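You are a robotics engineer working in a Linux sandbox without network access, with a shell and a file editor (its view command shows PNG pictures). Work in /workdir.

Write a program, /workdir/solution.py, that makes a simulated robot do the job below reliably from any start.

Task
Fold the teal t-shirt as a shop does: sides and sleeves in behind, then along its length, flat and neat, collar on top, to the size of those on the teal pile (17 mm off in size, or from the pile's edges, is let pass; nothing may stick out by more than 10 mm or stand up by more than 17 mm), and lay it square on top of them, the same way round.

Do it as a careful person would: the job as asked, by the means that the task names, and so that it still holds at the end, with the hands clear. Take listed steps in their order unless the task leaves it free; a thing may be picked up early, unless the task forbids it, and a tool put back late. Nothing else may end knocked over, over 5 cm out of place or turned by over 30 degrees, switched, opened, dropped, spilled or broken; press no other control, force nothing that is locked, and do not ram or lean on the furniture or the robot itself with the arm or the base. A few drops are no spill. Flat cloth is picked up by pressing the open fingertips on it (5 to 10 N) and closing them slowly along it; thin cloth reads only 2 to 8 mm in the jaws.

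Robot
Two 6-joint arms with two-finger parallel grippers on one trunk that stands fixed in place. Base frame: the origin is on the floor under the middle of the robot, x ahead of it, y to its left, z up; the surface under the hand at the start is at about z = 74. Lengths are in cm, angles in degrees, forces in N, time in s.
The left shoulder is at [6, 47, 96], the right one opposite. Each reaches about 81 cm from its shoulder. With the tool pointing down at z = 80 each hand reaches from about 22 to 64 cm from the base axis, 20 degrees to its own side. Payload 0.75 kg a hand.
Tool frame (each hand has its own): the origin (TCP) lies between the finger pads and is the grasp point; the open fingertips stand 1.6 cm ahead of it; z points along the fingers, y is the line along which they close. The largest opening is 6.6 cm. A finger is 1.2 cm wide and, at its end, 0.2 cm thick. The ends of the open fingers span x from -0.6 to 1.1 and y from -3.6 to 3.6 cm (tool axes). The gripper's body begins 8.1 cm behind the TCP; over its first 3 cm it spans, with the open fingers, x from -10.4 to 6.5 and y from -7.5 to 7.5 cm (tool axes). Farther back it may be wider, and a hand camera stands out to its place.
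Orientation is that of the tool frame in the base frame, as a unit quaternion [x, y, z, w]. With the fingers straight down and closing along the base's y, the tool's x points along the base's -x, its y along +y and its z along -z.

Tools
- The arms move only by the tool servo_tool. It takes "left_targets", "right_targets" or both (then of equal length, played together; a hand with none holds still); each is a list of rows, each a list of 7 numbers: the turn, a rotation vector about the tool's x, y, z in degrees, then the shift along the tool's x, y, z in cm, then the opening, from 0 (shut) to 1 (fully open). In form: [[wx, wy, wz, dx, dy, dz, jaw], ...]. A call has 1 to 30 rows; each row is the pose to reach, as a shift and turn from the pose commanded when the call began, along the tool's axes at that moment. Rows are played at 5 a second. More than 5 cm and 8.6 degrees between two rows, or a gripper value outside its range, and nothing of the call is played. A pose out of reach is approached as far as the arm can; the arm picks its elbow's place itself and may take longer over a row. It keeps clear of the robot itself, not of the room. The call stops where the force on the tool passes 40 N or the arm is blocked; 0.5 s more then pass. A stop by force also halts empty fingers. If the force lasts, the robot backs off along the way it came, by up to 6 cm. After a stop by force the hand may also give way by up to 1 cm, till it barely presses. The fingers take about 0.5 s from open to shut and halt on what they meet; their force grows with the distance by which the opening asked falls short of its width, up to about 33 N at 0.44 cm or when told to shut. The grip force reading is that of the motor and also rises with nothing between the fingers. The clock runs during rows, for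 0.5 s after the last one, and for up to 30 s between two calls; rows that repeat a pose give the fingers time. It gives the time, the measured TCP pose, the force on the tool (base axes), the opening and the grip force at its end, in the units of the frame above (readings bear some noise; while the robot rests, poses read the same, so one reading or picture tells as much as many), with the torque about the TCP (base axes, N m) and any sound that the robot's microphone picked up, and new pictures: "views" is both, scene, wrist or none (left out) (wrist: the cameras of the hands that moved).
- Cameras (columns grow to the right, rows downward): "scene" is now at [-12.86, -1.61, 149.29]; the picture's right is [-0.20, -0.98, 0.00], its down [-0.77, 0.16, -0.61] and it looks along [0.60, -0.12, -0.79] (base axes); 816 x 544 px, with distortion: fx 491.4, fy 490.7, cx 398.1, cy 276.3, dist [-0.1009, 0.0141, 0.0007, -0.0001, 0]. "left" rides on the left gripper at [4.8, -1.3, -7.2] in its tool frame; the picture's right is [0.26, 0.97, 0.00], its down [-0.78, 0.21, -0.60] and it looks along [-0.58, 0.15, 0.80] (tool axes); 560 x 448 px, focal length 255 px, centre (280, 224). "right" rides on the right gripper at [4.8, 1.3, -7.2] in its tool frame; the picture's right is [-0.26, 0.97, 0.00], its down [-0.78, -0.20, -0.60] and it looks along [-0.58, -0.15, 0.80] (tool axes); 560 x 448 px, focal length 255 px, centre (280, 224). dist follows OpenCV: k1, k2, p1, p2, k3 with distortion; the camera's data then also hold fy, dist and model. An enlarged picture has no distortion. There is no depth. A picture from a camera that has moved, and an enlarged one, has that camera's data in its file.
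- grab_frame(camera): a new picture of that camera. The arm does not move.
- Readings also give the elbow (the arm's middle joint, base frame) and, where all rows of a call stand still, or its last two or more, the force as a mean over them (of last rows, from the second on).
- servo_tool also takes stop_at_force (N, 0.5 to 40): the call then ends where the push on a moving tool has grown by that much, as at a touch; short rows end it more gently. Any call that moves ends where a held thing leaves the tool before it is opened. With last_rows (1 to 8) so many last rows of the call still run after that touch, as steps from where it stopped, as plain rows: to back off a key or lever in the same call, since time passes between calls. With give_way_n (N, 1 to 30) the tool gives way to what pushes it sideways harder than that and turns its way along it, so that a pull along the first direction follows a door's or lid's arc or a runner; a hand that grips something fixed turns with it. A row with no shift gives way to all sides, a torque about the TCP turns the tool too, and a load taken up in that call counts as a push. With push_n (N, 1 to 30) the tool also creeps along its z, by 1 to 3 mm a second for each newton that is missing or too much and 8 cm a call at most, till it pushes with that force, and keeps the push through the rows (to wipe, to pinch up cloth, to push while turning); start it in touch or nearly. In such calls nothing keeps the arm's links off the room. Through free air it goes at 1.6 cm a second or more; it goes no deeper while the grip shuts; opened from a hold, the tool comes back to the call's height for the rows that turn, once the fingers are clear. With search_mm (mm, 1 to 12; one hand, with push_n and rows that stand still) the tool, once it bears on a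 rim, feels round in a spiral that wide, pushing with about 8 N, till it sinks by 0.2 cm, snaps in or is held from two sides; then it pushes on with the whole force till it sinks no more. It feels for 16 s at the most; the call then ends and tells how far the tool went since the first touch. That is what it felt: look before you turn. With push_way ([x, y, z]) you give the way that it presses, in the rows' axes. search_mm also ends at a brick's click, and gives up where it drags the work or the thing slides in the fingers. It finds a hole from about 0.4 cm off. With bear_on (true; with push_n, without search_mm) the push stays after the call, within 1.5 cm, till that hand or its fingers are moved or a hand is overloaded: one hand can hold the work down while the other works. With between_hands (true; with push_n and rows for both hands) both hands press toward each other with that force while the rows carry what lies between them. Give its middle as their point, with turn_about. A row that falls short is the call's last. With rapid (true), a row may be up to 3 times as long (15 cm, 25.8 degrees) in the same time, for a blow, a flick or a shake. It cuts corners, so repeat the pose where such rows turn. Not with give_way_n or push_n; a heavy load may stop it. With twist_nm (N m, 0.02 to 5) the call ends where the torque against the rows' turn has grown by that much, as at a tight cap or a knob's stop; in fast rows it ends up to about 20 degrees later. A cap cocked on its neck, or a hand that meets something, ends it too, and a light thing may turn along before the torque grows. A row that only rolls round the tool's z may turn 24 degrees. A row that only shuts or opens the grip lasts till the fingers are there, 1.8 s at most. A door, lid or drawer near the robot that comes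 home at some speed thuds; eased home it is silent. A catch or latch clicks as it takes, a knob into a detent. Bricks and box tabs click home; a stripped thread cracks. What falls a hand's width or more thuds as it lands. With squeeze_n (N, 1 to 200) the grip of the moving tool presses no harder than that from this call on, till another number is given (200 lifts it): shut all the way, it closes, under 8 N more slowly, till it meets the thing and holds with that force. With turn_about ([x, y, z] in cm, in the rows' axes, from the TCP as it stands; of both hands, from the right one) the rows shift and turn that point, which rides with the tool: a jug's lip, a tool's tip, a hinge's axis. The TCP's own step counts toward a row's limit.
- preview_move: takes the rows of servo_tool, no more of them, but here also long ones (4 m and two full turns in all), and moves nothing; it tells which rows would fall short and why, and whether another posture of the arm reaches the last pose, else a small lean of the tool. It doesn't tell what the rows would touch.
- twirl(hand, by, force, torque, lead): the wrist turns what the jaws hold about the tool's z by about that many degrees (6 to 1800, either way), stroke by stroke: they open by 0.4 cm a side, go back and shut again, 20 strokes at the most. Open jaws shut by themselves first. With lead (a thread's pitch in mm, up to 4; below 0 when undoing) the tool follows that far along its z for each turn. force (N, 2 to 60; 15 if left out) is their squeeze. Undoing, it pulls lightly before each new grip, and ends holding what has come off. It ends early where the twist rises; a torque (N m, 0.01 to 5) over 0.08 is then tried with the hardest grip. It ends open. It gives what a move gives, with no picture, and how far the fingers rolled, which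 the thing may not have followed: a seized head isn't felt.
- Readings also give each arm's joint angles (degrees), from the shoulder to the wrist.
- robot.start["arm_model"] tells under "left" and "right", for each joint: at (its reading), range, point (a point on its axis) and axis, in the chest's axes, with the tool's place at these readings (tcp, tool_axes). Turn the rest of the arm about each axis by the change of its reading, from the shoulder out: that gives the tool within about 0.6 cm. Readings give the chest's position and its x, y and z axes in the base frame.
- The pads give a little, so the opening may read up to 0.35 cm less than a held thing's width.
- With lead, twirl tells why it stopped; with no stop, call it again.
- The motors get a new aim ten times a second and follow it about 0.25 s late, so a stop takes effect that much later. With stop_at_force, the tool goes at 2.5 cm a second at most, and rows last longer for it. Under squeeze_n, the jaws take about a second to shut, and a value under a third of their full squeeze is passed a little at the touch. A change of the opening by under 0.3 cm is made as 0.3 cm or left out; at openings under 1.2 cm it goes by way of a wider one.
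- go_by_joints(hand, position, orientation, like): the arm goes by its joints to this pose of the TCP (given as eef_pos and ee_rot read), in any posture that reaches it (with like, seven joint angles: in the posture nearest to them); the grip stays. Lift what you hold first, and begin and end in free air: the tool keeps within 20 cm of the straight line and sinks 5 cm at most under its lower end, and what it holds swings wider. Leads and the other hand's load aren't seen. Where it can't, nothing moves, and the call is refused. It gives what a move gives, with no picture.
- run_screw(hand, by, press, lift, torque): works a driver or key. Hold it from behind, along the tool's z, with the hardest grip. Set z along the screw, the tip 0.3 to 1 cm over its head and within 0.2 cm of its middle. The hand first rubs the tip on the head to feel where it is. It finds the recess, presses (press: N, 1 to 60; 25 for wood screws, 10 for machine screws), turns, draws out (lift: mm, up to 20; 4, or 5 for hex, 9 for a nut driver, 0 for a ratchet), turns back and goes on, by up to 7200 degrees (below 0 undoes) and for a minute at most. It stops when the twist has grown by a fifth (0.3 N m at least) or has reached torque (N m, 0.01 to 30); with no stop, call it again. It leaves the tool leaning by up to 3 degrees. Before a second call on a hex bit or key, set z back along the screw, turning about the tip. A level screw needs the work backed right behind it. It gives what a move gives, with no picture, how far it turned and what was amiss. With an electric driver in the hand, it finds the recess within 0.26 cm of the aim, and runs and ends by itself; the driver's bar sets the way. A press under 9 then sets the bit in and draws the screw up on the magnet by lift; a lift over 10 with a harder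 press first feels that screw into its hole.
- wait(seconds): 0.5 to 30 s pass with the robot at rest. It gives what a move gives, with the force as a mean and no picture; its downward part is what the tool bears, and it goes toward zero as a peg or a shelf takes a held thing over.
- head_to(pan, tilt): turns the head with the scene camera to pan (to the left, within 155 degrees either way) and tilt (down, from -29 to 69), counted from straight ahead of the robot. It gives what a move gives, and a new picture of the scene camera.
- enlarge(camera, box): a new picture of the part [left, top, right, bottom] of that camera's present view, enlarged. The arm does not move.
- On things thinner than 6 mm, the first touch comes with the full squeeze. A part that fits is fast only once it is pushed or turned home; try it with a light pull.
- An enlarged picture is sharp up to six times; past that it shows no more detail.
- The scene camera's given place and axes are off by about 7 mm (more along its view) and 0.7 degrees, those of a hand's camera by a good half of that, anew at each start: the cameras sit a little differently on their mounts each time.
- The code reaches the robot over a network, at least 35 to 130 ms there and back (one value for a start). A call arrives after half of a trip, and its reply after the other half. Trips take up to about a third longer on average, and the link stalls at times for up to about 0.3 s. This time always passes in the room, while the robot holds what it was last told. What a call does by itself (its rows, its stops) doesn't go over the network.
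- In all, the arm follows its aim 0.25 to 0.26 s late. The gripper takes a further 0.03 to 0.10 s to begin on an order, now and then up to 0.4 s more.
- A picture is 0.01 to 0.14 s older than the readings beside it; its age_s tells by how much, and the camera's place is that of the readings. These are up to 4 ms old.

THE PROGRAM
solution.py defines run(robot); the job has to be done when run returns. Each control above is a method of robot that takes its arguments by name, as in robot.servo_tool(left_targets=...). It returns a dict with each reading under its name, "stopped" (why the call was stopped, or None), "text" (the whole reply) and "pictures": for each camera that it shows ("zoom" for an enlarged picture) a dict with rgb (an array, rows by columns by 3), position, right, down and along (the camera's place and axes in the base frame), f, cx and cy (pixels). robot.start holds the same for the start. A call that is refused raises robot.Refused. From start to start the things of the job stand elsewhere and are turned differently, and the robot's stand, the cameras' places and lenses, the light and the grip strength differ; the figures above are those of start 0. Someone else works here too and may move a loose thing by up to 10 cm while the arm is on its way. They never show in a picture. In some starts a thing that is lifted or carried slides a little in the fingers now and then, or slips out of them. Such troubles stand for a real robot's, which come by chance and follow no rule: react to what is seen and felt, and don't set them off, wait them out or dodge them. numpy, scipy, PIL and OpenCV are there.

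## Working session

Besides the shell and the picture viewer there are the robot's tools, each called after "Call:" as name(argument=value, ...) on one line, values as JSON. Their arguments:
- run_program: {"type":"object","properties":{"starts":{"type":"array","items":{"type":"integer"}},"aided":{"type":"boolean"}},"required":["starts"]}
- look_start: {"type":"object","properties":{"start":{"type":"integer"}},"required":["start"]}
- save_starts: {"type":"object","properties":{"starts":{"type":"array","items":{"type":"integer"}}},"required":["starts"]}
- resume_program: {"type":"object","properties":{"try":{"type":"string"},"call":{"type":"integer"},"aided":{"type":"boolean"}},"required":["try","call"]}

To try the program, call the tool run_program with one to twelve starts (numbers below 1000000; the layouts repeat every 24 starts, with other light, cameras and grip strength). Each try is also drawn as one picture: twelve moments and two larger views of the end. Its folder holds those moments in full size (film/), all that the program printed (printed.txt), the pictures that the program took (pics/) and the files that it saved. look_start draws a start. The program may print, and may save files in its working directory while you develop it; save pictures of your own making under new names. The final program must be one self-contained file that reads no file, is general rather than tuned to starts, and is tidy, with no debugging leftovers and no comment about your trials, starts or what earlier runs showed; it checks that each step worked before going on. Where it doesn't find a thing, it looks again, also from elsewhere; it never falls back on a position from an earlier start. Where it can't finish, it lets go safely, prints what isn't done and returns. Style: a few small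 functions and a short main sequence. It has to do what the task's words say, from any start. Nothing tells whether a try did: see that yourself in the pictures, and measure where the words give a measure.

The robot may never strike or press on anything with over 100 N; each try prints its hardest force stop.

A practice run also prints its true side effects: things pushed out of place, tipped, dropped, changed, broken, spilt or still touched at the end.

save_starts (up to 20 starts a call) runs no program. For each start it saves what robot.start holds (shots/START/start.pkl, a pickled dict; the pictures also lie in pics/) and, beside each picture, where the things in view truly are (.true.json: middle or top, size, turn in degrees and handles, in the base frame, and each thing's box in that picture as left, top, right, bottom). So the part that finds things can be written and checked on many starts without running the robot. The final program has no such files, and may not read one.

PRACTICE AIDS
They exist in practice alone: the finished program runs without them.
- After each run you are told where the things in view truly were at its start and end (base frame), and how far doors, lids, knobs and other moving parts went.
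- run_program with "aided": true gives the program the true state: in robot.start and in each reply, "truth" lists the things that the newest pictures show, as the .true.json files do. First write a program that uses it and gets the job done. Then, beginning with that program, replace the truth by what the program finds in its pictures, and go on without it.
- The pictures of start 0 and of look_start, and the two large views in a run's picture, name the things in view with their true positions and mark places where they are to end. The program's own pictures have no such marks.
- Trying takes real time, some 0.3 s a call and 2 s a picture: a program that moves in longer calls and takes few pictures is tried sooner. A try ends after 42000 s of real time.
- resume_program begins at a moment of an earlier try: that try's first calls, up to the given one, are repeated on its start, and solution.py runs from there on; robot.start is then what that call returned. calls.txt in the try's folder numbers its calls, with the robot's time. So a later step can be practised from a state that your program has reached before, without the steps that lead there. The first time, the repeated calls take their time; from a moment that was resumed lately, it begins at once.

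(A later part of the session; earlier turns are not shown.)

Call:
run_program(starts=[84,85,86,87,88,89,90,91,92,93,94,95], aided=true)

```text
start 84: the program ran to its end; ended at 327 s after 201 calls; force stops 0; side effects: te pile was pushed out of place; picture: runs/031_start84/film.png
truly, at the start (base frame, cm): teal t-shirt middle [43.4, -5.4, 76.2], its own corners (two of the hem, then the upper outer ends) [[38.3, -7.5, 74.3], [43.9, -4.9, 74.2], [46.5, -11.8, 74.1], [39.5, 6.2, 74.1]], the middle of its top edge [48.2, -2.1, 74.2], 22% lying open; folded teal t-shirt middle [49.0, -25.5, 77.1], turned -102.0 degrees; folded teal t-shirt middle [50.0, -25.7, 75.0], turned -104.0 degrees
truly, at the end (base frame, cm): teal t-shirt middle [47.7, -25.8, 79.2], its own corners (two of the hem, then the upper outer ends) [[57.0, -25.5, 78.3], [50.1, -33.5, 78.8], [49.9, -24.4, 80.1], [49.3, -21.5, 79.9]], the middle of its top edge [59.2, -31.3, 77.9], 31% lying open
truly, parts that move: brown carton back top flap turns from 90 (shut) to 0 (open) degrees: 0 at the start, 0 to 0 on the way, 0 at the end; brown carton right wall turns from 90 (shut) to 0 (open) degrees: 2 at the start, 2 to 2 on the way, 2 at the end; brown carton right bottom flap turns from 90 (shut) to 0 (open) degrees: -0 at the start, -0 to -0 on the way, -0 at the end
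The shirt lies folded on the pile.
Not done: the pile cannot be made out.

start 85: the program ran to its end; ended at 334 s after 209 calls; force stops 0; side effects: none; picture: runs/031_start85/film.png
truly, at the start (base frame, cm): teal t-shirt middle [50.0, 5.8, 76.2], its own corners (two of the hem, then the upper outer ends) [[44.5, 4.6, 74.3], [50.5, 6.2, 74.2], [51.8, -1.0, 74.1], [48.1, 17.9, 74.2]], the middle of its top edge [55.2, 8.2, 74.2], 22% lying open; folded teal t-shirt middle [55.5, -23.8, 77.1], turned -102.0 degrees; folded teal t-shirt middle [56.5, -24.0, 75.0], turned -105.0 degrees
truly, at the end (base frame, cm): teal t-shirt middle [52.7, -22.6, 78.9], its own corners (two of the hem, then the upper outer ends) [[62.3, -15.7, 78.7], [57.6, -28.0, 78.7], [55.0, -22.1, 78.7], [49.3, -7.5, 74.2]], the middle of its top edge [66.2, -23.7, 78.3], 36% lying open
The shirt lies folded on the pile.
Not done: the pile cannot be made out.

start 86: the program ran to its end; ended at 321 s after 182 calls; force stops 0; side effects: te pile was pushed out of place; picture: runs/031_start86/film.png
truly, at the start (base frame, cm): teal t-shirt middle [44.1, -0.5, 76.2], its own corners (two of the hem, then the upper outer ends) [[39.9, -4.3, 74.3], [44.3, 0.1, 74.2], [49.1, -5.5, 74.1], [36.4, 9.1, 74.2]], the middle of its top edge [47.4, 4.2, 74.2], 22% lying open; folded teal t-shirt middle [44.9, -25.2, 77.1], turned -104.0 degrees; folded teal t-shirt middle [45.9, -25.3, 75.0], turned -106.0 degrees
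truly, at the end (base frame, cm): teal t-shirt middle [38.1, -8.1, 79.3], its own corners (two of the hem, then the upper outer ends) [[49.1, -7.6, 77.3], [41.6, -13.5, 78.6], [34.2, -8.7, 78.6], [39.2, -3.4, 79.0]], the middle of its top edge [49.6, -13.9, 78.3], 31% lying open
The shirt lies folded on the pile.
Not done: the pile cannot be made out.

start 87: the program ran to its end; ended at 434 s after 245 calls; force stops 0; side effects: te pile was pushed out of place; picture: runs/031_start87/film.png
truly, at the start (base frame, cm): teal t-shirt middle [55.7, 6.9, 76.2], its own corners (two of the hem, then the upper outer ends) [[52.0, 2.7, 74.3], [55.8, 7.6, 74.2], [61.2, 2.5, 74.1], [47.0, 15.6, 74.2]], the middle of its top edge [58.5, 11.9, 74.2], 22% lying open; folded teal t-shirt middle [54.7, -14.6, 77.1], turned -118.0 degrees; folded teal t-shirt middle [55.6, -14.3, 75.0], turned -121.0 degrees
truly, at the end (base frame, cm): teal t-shirt middle [54.0, -13.6, 78.4], its own corners (two of the hem, then the upper outer ends) [[66.7, -14.3, 78.5], [57.2, -22.1, 78.8], [51.2, -13.0, 77.9], [57.0, -6.0, 78.2]], the middle of its top edge [59.3, -22.5, 78.6], 26% lying open
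The shirt lies folded on the pile.
Not done: the pile cannot be made out.

start 88: the program ran to its end; ended at 328 s after 211 calls; force stops 0; side effects: none; picture: runs/031_start88/film.png
truly, at the start (base frame, cm): teal t-shirt middle [42.4, 6.3, 76.2], its own corners (two of the hem, then the upper outer ends) [[37.3, 4.2, 74.3], [42.9, 6.8, 74.2], [45.4, -0.1, 74.1], [38.6, 18.0, 74.1]], the middle of its top edge [47.2, 9.6, 74.2], 22% lying open; folded teal t-shirt middle [40.8, -31.3, 77.1], turned -84.0 degrees; folded teal t-shirt middle [42.0, -30.4, 75.0], turned -86.0 degrees
truly, at the end (base frame, cm): teal t-shirt middle [39.7, -30.7, 79.4], its own corners (two of the hem, then the upper outer ends) [[46.7, -24.3, 79.2], [45.4, -33.4, 78.7], [38.0, -32.7, 78.6], [37.4, -28.0, 79.5]], the middle of its top edge [52.1, -27.6, 78.3], 30% lying open
The shirt lies folded on the pile.

start 89: the program ran to its end; ended at 237 s after 133 calls; force stops 0; side effects: none; picture: runs/031_start89/film.png
truly, at the start (base frame, cm): teal t-shirt middle [46.7, 12.3, 76.2], its own corners (two of the hem, then the upper outer ends) [[41.4, 10.7, 74.3], [47.2, 12.8, 74.2], [49.1, 5.7, 74.1], [44.0, 24.3, 74.1]], the middle of its top edge [51.8, 15.1, 74.2], 22% lying open; folded teal t-shirt middle [47.5, -25.6, 77.1], turned -104.0 degrees; folded teal t-shirt middle [48.5, -25.6, 75.0], turned -107.0 degrees
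truly, at the end (base frame, cm): teal t-shirt middle [43.5, 19.4, 74.7], its own corners (two of the hem, then the upper outer ends) [[29.5, -1.1, 74.6], [45.7, 3.0, 74.2], [62.2, 24.5, 74.1], [43.1, 30.3, 75.1]], the middle of its top edge [44.9, 37.8, 74.2], 77% lying open
The shirt is not folded onto the pile: the shirt does not lie flat.

start 90: the program ran to its end; ended at 357 s after 223 calls; force stops 0; side effects: none; picture: runs/031_start90/film.png
truly, at the start (base frame, cm): teal t-shirt middle [46.6, 13.2, 76.2], its own corners (two of the hem, then the upper outer ends) [[42.3, 9.8, 74.3], [46.9, 13.9, 74.2], [51.3, 8.0, 74.1], [39.6, 23.4, 74.2]], the middle of its top edge [50.2, 17.8, 74.2], 22% lying open; folded teal t-shirt middle [52.2, -17.7, 77.1], turned -102.0 degrees; folded teal t-shirt middle [53.2, -17.8, 75.0], turned -105.0 degrees
truly, at the end (base frame, cm): teal t-shirt middle [52.4, -17.3, 79.2], its own corners (two of the hem, then the upper outer ends) [[61.0, -14.1, 78.9], [57.1, -21.2, 78.7], [50.5, -17.5, 78.7], [50.8, -11.9, 78.7]], the middle of its top edge [66.5, -19.0, 77.4], 31% lying open
The shirt lies folded on the pile.

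start 91: the program ran to its end; ended at 355 s after 211 calls; force stops 0; side effects: none; picture: runs/031_start91/film.png
truly, at the start (base frame, cm): teal t-shirt middle [51.6, 6.7, 76.2], its own corners (two of the hem, then the upper outer ends) [[47.0, 3.5, 74.3], [51.9, 7.4, 74.2], [56.0, 1.3, 74.1], [45.1, 17.2, 74.2]], the middle of its top edge [55.4, 11.1, 74.2], 22% lying open; folded teal t-shirt middle [43.9, -29.6, 77.1], turned -101.0 degrees; folded teal t-shirt middle [44.9, -29.9, 75.0], turned -103.0 degrees
truly, at the end (base frame, cm): teal t-shirt middle [42.4, -26.9, 79.1], its own corners (two of the hem, then the upper outer ends) [[51.6, -24.3, 78.3], [47.2, -30.8, 78.9], [38.6, -29.9, 78.7], [44.2, -22.5, 80.3]], the middle of its top edge [55.7, -27.4, 78.3], 31% lying open
The shirt lies folded on the pile.

start 92: the program ran to its end; ended at 370 s after 199 calls; force stops 0; side effects: none; picture: runs/031_start92/film.png
truly, at the start (base frame, cm): teal t-shirt middle [46.8, -10.6, 76.2], its own corners (two of the hem, then the upper outer ends) [[41.9, -13.2, 74.3], [47.2, -10.0, 74.2], [50.5, -16.6, 74.1], [41.7, 0.6, 74.1]], the middle of its top edge [51.2, -6.8, 74.2], 22% lying open; folded teal t-shirt middle [41.0, -39.8, 77.1], turned -89.0 degrees; folded teal t-shirt middle [42.0, -39.4, 75.0], turned -91.0 degrees
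truly, at the end (base frame, cm): teal t-shirt middle [42.9, 19.7, 74.7], its own corners (two of the hem, then the upper outer ends) [[34.4, -1.4, 74.2], [45.5, 0.3, 74.2], [63.0, 21.4, 74.2], [43.1, 31.9, 75.2]], the middle of its top edge [43.3, 38.2, 74.2], 73% lying open; brown carton right bottom flap middle [27.7, 85.0, 74.5], turned to -0.0 degrees (shut 90.0, open 0.0); brown carton back bottom flap middle [27.3, 88.0, 75.1], turned to 0.0 degrees (shut 90.0, open 0.0)
truly, parts that move: brown carton right bottom flap turns from 90 (shut) to 0 (open) degrees: -0 at the start, -0 to -0 on the way, -0 at the end; brown carton back bottom flap turns from 90 (shut) to 0 (open) degrees: 0 at the start, 0 to 0 on the way, 0 at the end; brown carton right wall turns from 90 (shut) to 0 (open) degrees: 2 at the start, 2 to 2 on the way, 2 at the end; brown carton back top flap turns from 90 (shut) to 0 (open) degrees: 0 at the start, 0 to 0 on the way, 0 at the end; brown carton back wall turns from 90 (shut) to 0 (open) degrees: 178 at the start, 178 to 178 on the way, 178 at the end
The shirt is not folded onto the pile: the shirt does not lie flat.

start 93: the program ran to its end; ended at 354 s after 215 calls; force stops 0; side effects: none; picture: runs/031_start93/film.png
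truly, at the start (base frame, cm): teal t-shirt middle [45.4, -3.2, 76.2], its own corners (two of the hem, then the upper outer ends) [[40.5, -5.8, 74.3], [45.8, -2.6, 74.2], [49.0, -9.3, 74.1], [40.5, 8.0, 74.2]], the middle of its top edge [49.8, 0.5, 74.2], 22% lying open; folded teal t-shirt middle [42.4, -45.6, 77.1], turned -118.0 degrees; folded teal t-shirt middle [43.3, -45.2, 75.0], turned -121.0 degrees
truly, at the end (base frame, cm): teal t-shirt middle [39.7, -43.8, 79.3], its own corners (two of the hem, then the upper outer ends) [[51.6, -41.4, 78.5], [43.2, -48.7, 78.7], [42.5, -42.7, 78.6], [40.3, -36.1, 79.5]], the middle of its top edge [49.0, -51.0, 78.5], 30% lying open; folded teal t-shirt middle [43.2, -45.7, 77.1], turned -124.0 degrees; brown carton right bottom flap middle [22.8, 85.0, 74.5], turned to -0.0 degrees (shut 90.0, open 0.0); brown carton right wall middle [31.5, 85.0, 74.5], turned to 2.0 degrees (shut 90.0, open 0.0); brown carton back bottom flap middle [22.4, 88.0, 75.1], turned to 0.0 degrees (shut 90.0, open 0.0)
truly, parts that move: brown carton right wall turns from 90 (shut) to 0 (open) degrees: 2 at the start, 2 to 2 on the way, 2 at the end; brown carton right bottom flap turns from 90 (shut) to 0 (open) degrees: -0 at the start, -0 to -0 on the way, -0 at the end; brown carton back top flap turns from 90 (shut) to 0 (open) degrees: 0 at the start, 0 to 0 on the way, 0 at the end; brown carton back wall turns from 90 (shut) to 0 (open) degrees: 178 at the start, 178 to 178 on the way, 178 at the end; brown carton back bottom flap turns from 90 (shut) to 0 (open) degrees: 0 at the start, 0 to 0 on the way, 0 at the end
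The shirt lies folded on the pile.

start 94: the program ran to its end; ended at 247 s after 141 calls; force stops 0; side effects: none; picture: runs/031_start94/film.png
truly, at the start (base frame, cm): teal t-shirt middle [39.5, 7.6, 76.2], its own corners (two of the hem, then the upper outer ends) [[34.1, 6.1, 74.3], [40.0, 8.1, 74.2], [41.8, 0.9, 74.1], [37.0, 19.6, 74.1]], the middle of its top edge [44.6, 10.3, 74.2], 22% lying open; folded teal t-shirt middle [52.6, -20.5, 77.1], turned -59.0 degrees; folded teal t-shirt middle [53.2, -20.0, 75.0], turned -62.0 degrees
truly, at the end (base frame, cm): teal t-shirt middle [42.4, 19.7, 74.6], its own corners (two of the hem, then the upper outer ends) [[27.6, 1.1, 76.8], [46.8, 0.3, 74.2], [64.6, 25.1, 74.1], [41.6, 30.2, 74.7]], the middle of its top edge [43.3, 38.9, 74.2], 77% lying open
The shirt is not folded onto the pile: the shirt does not lie flat.

start 95: the program ran to its end; ended at 206 s after 126 calls; force stops 0; side effects: none; picture: runs/031_start95/film.png
truly, at the start (base frame, cm): teal t-shirt middle [47.3, 6.5, 76.2], its own corners (two of the hem, then the upper outer ends) [[41.9, 4.9, 74.3], [47.8, 7.0, 74.2], [49.6, -0.2, 74.1], [44.7, 18.5, 74.1]], the middle of its top edge [52.4, 9.2, 74.2], 22% lying open; folded teal t-shirt middle [41.6, -23.8, 77.1], turned -120.0 degrees; folded teal t-shirt middle [42.4, -23.5, 75.0], turned -122.0 degrees
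truly, at the end (base frame, cm): teal t-shirt middle [35.2, 24.6, 75.0], its own corners (two of the hem, then the upper outer ends) [[30.4, -2.5, 75.1], [44.6, 11.5, 74.2], [37.0, 45.6, 74.9], [49.9, 21.4, 74.5]], the middle of its top edge [34.7, 41.7, 74.2], 48% lying open
The shirt is not folded onto the pile: the shirt does not open.
```

```bash
cd /workdir; for s in $(seq 84 95); do echo == $s $(head -1 runs/031_start$s/log.txt | cut -c15-75); grep -E "\] flat|TROUBLE|diag|MISS|\] strip|\] pile \[|TRUE|yoke|depth|short by|stopped" runs/031_start$s/log.txt | cut -c1-185 | sed 's/np.float64//g'; done > tmp/sum.txt; wc tmp/sum.txt; grep -E "==|flat|TROUBLE|diag|MISS" tmp/sum.txt | cut -c1-130
```

```text
  218  3590 22104 tmp/sum.txt
== 84 {'sleeve': 1, 'bite': 2.8, 'peel': 0, 'home': 0, 'lenient': T
[2279|119] diag [50.85 35.88] 38.187304939473805 1.0
[3051|141] flat [43.65 40.72] [82.57 82.46 78.83  1.    0.97  0.97] [-1.85  0.43] face 0.045 umin -12.8 True False
[3982|174] flat [40.71 42.31] [88.86 88.23 86.57  1.    0.97  0.97] [-1.13 -0.1 ] face 0.005 umin -10.3 True True
== 85 {'sleeve': 4, 'bite': 2.8, 'peel': 0, 'home': 1, 'lenient': T
[2329|115] diag [49.83 37.74] 39.45825390814291 1.0
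[3237|136] flat [44.12 40.54] [85.82 68.47 83.19  0.98  1.    1.  ] [-8.13  0.76] face 0.052 umin -16.9 True False
[4406|173] flat [42.17 40.7 ] [89.41 88.27 87.15  1.    1.    0.97] [-0.6   0.22] face 0.007 umin -11.1 True True
== 86 {'sleeve': 1, 'bite': 1.8, 'peel': 0, 'home': 2, 'lenient': T
[2406|125] diag [51.16 37.87] 36.05652838326981 0.9878048780487805
[3506|151] flat [42.01 42.64] [88.84 69.87 83.26  0.98  1.    1.  ] [-8.57  0.33] face 0.036 umin -15.1 True False
[4600|188] flat [41.76 41.65] [85.01 86.02 81.94  1.    1.    0.93] [ 1.06 -0.37] face 0.013 umin -9.5 True True
== 87 {'sleeve': 4, 'bite': 1.8, 'peel': 0, 'home': 0, 'lenient': T
[2506|135] diag [49.3  36.57] 37.76522481957041 0.9878048780487805
[3587|161] flat [43.22 41.1 ] [85.64 90.57 79.62  0.98  0.6   1.  ] [-6.07 11.37] face 0.035 umin -13.5 False False
[3587|161] TROUBLE the shirt does not lie flat
[5068|202] diag [48.8  36.99] 34.883448135749575 0.9878048780487805
[5966|227] flat [43.22 40.54] [84.36 61.48 80.    0.98  0.95  0.97] [-11.33   1.45] face 0.050 umin -13.6 True False
[7207|264] flat [40.32 41.68] [87.5  94.37 83.73  0.83  0.97  1.  ] [2.6  2.02] face 0.016 umin -8.8 True True
== 88 {'sleeve': 1, 'bite': 2.8, 'peel': 3.5, 'home': 1, 'lenient':
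[2338|120] diag [50.72 36.61] 38.203946230010786 0.9878048780487805
[3176|142] flat [44.06 40.02] [82.14 69.47 78.61  0.98  1.    0.97] [-7.22  0.67] face 0.048 umin -13.6 True False
[4233|174] flat [42.33 41.39] [84.86 86.04 82.88  0.98  1.    1.  ] [1.25 0.1 ] face 0.008 umin -9.7 True True
== 89 {'sleeve': 4, 'bite': 2.8, 'peel': 3.5, 'home': 2, 'lenient':
[2699|124] diag [51.98 36.43] 41.08712934669383 1.0
[3528|145] flat [43.84 42.48] [86.41 86.41 77.97  0.98  1.    0.97] [-1.04  0.9 ] face 0.048 umin -15.7 True False
[4447|178] flat [42.43 41.39] [78.59 92.12 77.21  1.    1.    1.  ] [5.88 4.2 ] face 0.008 umin -9.6 True False
[5094|204] flat [45.9  38.74] [78.9  76.33 68.53  0.69  1.    0.88] [-0.8   3.81] face 0.032 umin -13.9 False False
[5094|204] TROUBLE the shirt does not lie flat
== 90 {'sleeve': 1, 'bite': 1.8, 'peel': 3.5, 'home': 0, 'lenient':
[2663|125] diag [51.05 36.52] 36.536676095413526 0.9878048780487805
[3668|151] flat [43.98 41.11] [86.13 56.81 81.7   1.    1.    0.97] [-9.71  1.41] face 0.034 umin -15.9 True False
[4678|187] flat [41.11 41.04] [86.06 84.42 83.    0.98  0.88  1.  ] [-0.28 -0.24] face 0.007 umin -9.2 True True
[4789|195] MISS ['right']
[6481|268] MISS ['left']
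== 91 {'sleeve': 4, 'bite': 1.8, 'peel': 3.5, 'home': 1, 'lenient':
[2317|123] diag [51.35 36.14] 38.38775385682941 0.975609756097561
[3359|149] flat [43.59 40.86] [81.59 80.11 78.19  1.    1.    1.  ] [-1.75 -0.47] face 0.041 umin -13.4 True False
[4453|186] flat [40.74 42.65] [89.21 87.82 86.65  0.98  0.97  1.  ] [ 0.11 -0.76] face 0.008 umin -10.3 True True
== 92 {'sleeve': 1, 'bite': 2.8, 'peel': 0, 'home': 2, 'lenient': T
[2642|139] diag [46.54 33.12] 53.721438805722975 0.6707317073170732
[2642|139] TROUBLE the shirt does not open
[4462|184] diag [51.9  35.78] 42.36062944058466 0.975609756097561
[5164|206] flat [44.73 39.62] [72.77 61.01 69.    1.    1.    1.  ] [-4.85 -0.32] face 0.009 umin -11.4 True False
[5737|232] flat [43.92 43.09] [87.85 83.22 84.32  0.98  1.    1.  ] [-3.21 -0.61] face 0.039 umin -15.8 True False
[6846|264] flat [40.68 42.47] [86.46 95.65 86.68  0.98  1.    1.  ] [2.88 2.23] face 0.007 umin -8.4 True False
[7722|290] flat [45.45 40.14] [82.26 81.06 69.77  0.79  0.97  1.  ] [-3.68  2.04] face 0.017 umin -16.7 True False
[8222|312] flat [45.06 40.99] [ 81.54 112.79  72.44   0.93   0.95   1.  ] [4.18 6.74] face 0.012 umin -11.0 True False
[8677|335] flat [44.08 38.72] [77.83 93.95 63.43  0.76  1.    0.95] [3.87 8.34] face 0.041 umin -10.7 False False
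[8677|335] TROUBLE the shirt does not lie flat
== 93 {'sleeve': 4, 'bite': 2.8, 'peel': 0, 'home': 0, 'lenient': T
[2648|141] diag [50.48 37.62] 38.047970215457475 0.9878048780487805
[3614|163] flat [44.34 41.18] [86.17 63.83 79.21  0.98  0.97  1.  ] [-11.66   1.58] face 0.051 umin -16.0 True False
[4659|198] flat [40.74 41.71] [89.01 87.   85.29  0.98  0.97  0.97] [-0.97 -0.75] face 0.006 umin -10.1 True True
== 94 {'sleeve': 1, 'bite': 1.8, 'peel': 0, 'home': 1, 'lenient': T
[1742|118] diag [48.6  36.19] 41.75148600154565 1.0
[2778|143] flat [43.92 39.75] [84.4  67.16 81.22  1.    1.    1.  ] [-6.4   0.32] face 0.041 umin -13.7 True False
[3923|181] flat [41.23 41.81] [86.81 97.28 86.61  1.    0.8   1.  ] [1.86 2.55] face 0.009 umin -9.6 True False
[4695|207] flat [44.   39.79] [84.33 52.65 71.17  0.93  0.7   0.95] [-6.69  2.45] face 0.037 umin -14.1 False False
[4695|207] TROUBLE the shirt does not lie flat
== 95 {'sleeve': 4, 'bite': 1.8, 'peel': 0, 'home': 2, 'lenient': T
[1979|112] diag [38.23 41.82] 53.36524498027858 0.7926829268292683
[2981|134] flat [34.11 40.86] [ 95.42 141.52  85.91   0.71   0.5    0.85] [-13.55  18.13] face 0.002 umin -11.6 False False
[2981|134] TROUBLE the shirt does not lie flat
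[4542|169] diag [42.4  37.61] 43.94942719792307 0.5853658536585366
[4542|169] TROUBLE the shirt does not open
```

```bash
cd /workdir; python3 - <<'E'
import cv2,glob,numpy as np
def tile(f,W=380,H=255):
    if f is None: return np.zeros((H,W,3),'u1')
    im=cv2.imread(f); im=cv2.resize(im,(W,H),interpolation=cv2.INTER_AREA); cv2.putText(im,f[9:-4].replace('start','s'),(3,14),0,.45,(0,0,255),1); return im
rows=[]
for s in (84,85,86,87,88,90,91,93):
    d=f'runs/031_start{s}/'; g=lambda p:sorted(glob.glob(d+'*'+p+'.png'))
    L=g('z_laid'); fs=[g('z_strip')[-1],g('z_drawn')[-1],L[0],L[1],L[-1] if len(L)>2 else d+'film/'+sorted(glob.os.listdir(d+'film'))[-1]]
    rows.append(np.hstack([tile(f) for f in fs]))
cv2.imwrite('tmp/a.jpg',np.vstack(rows[:4]),[1,90]); cv2.imwrite('tmp/b.jpg',np.vstack(rows[4:]),[1,90])
E
```

```text
(no output)
```

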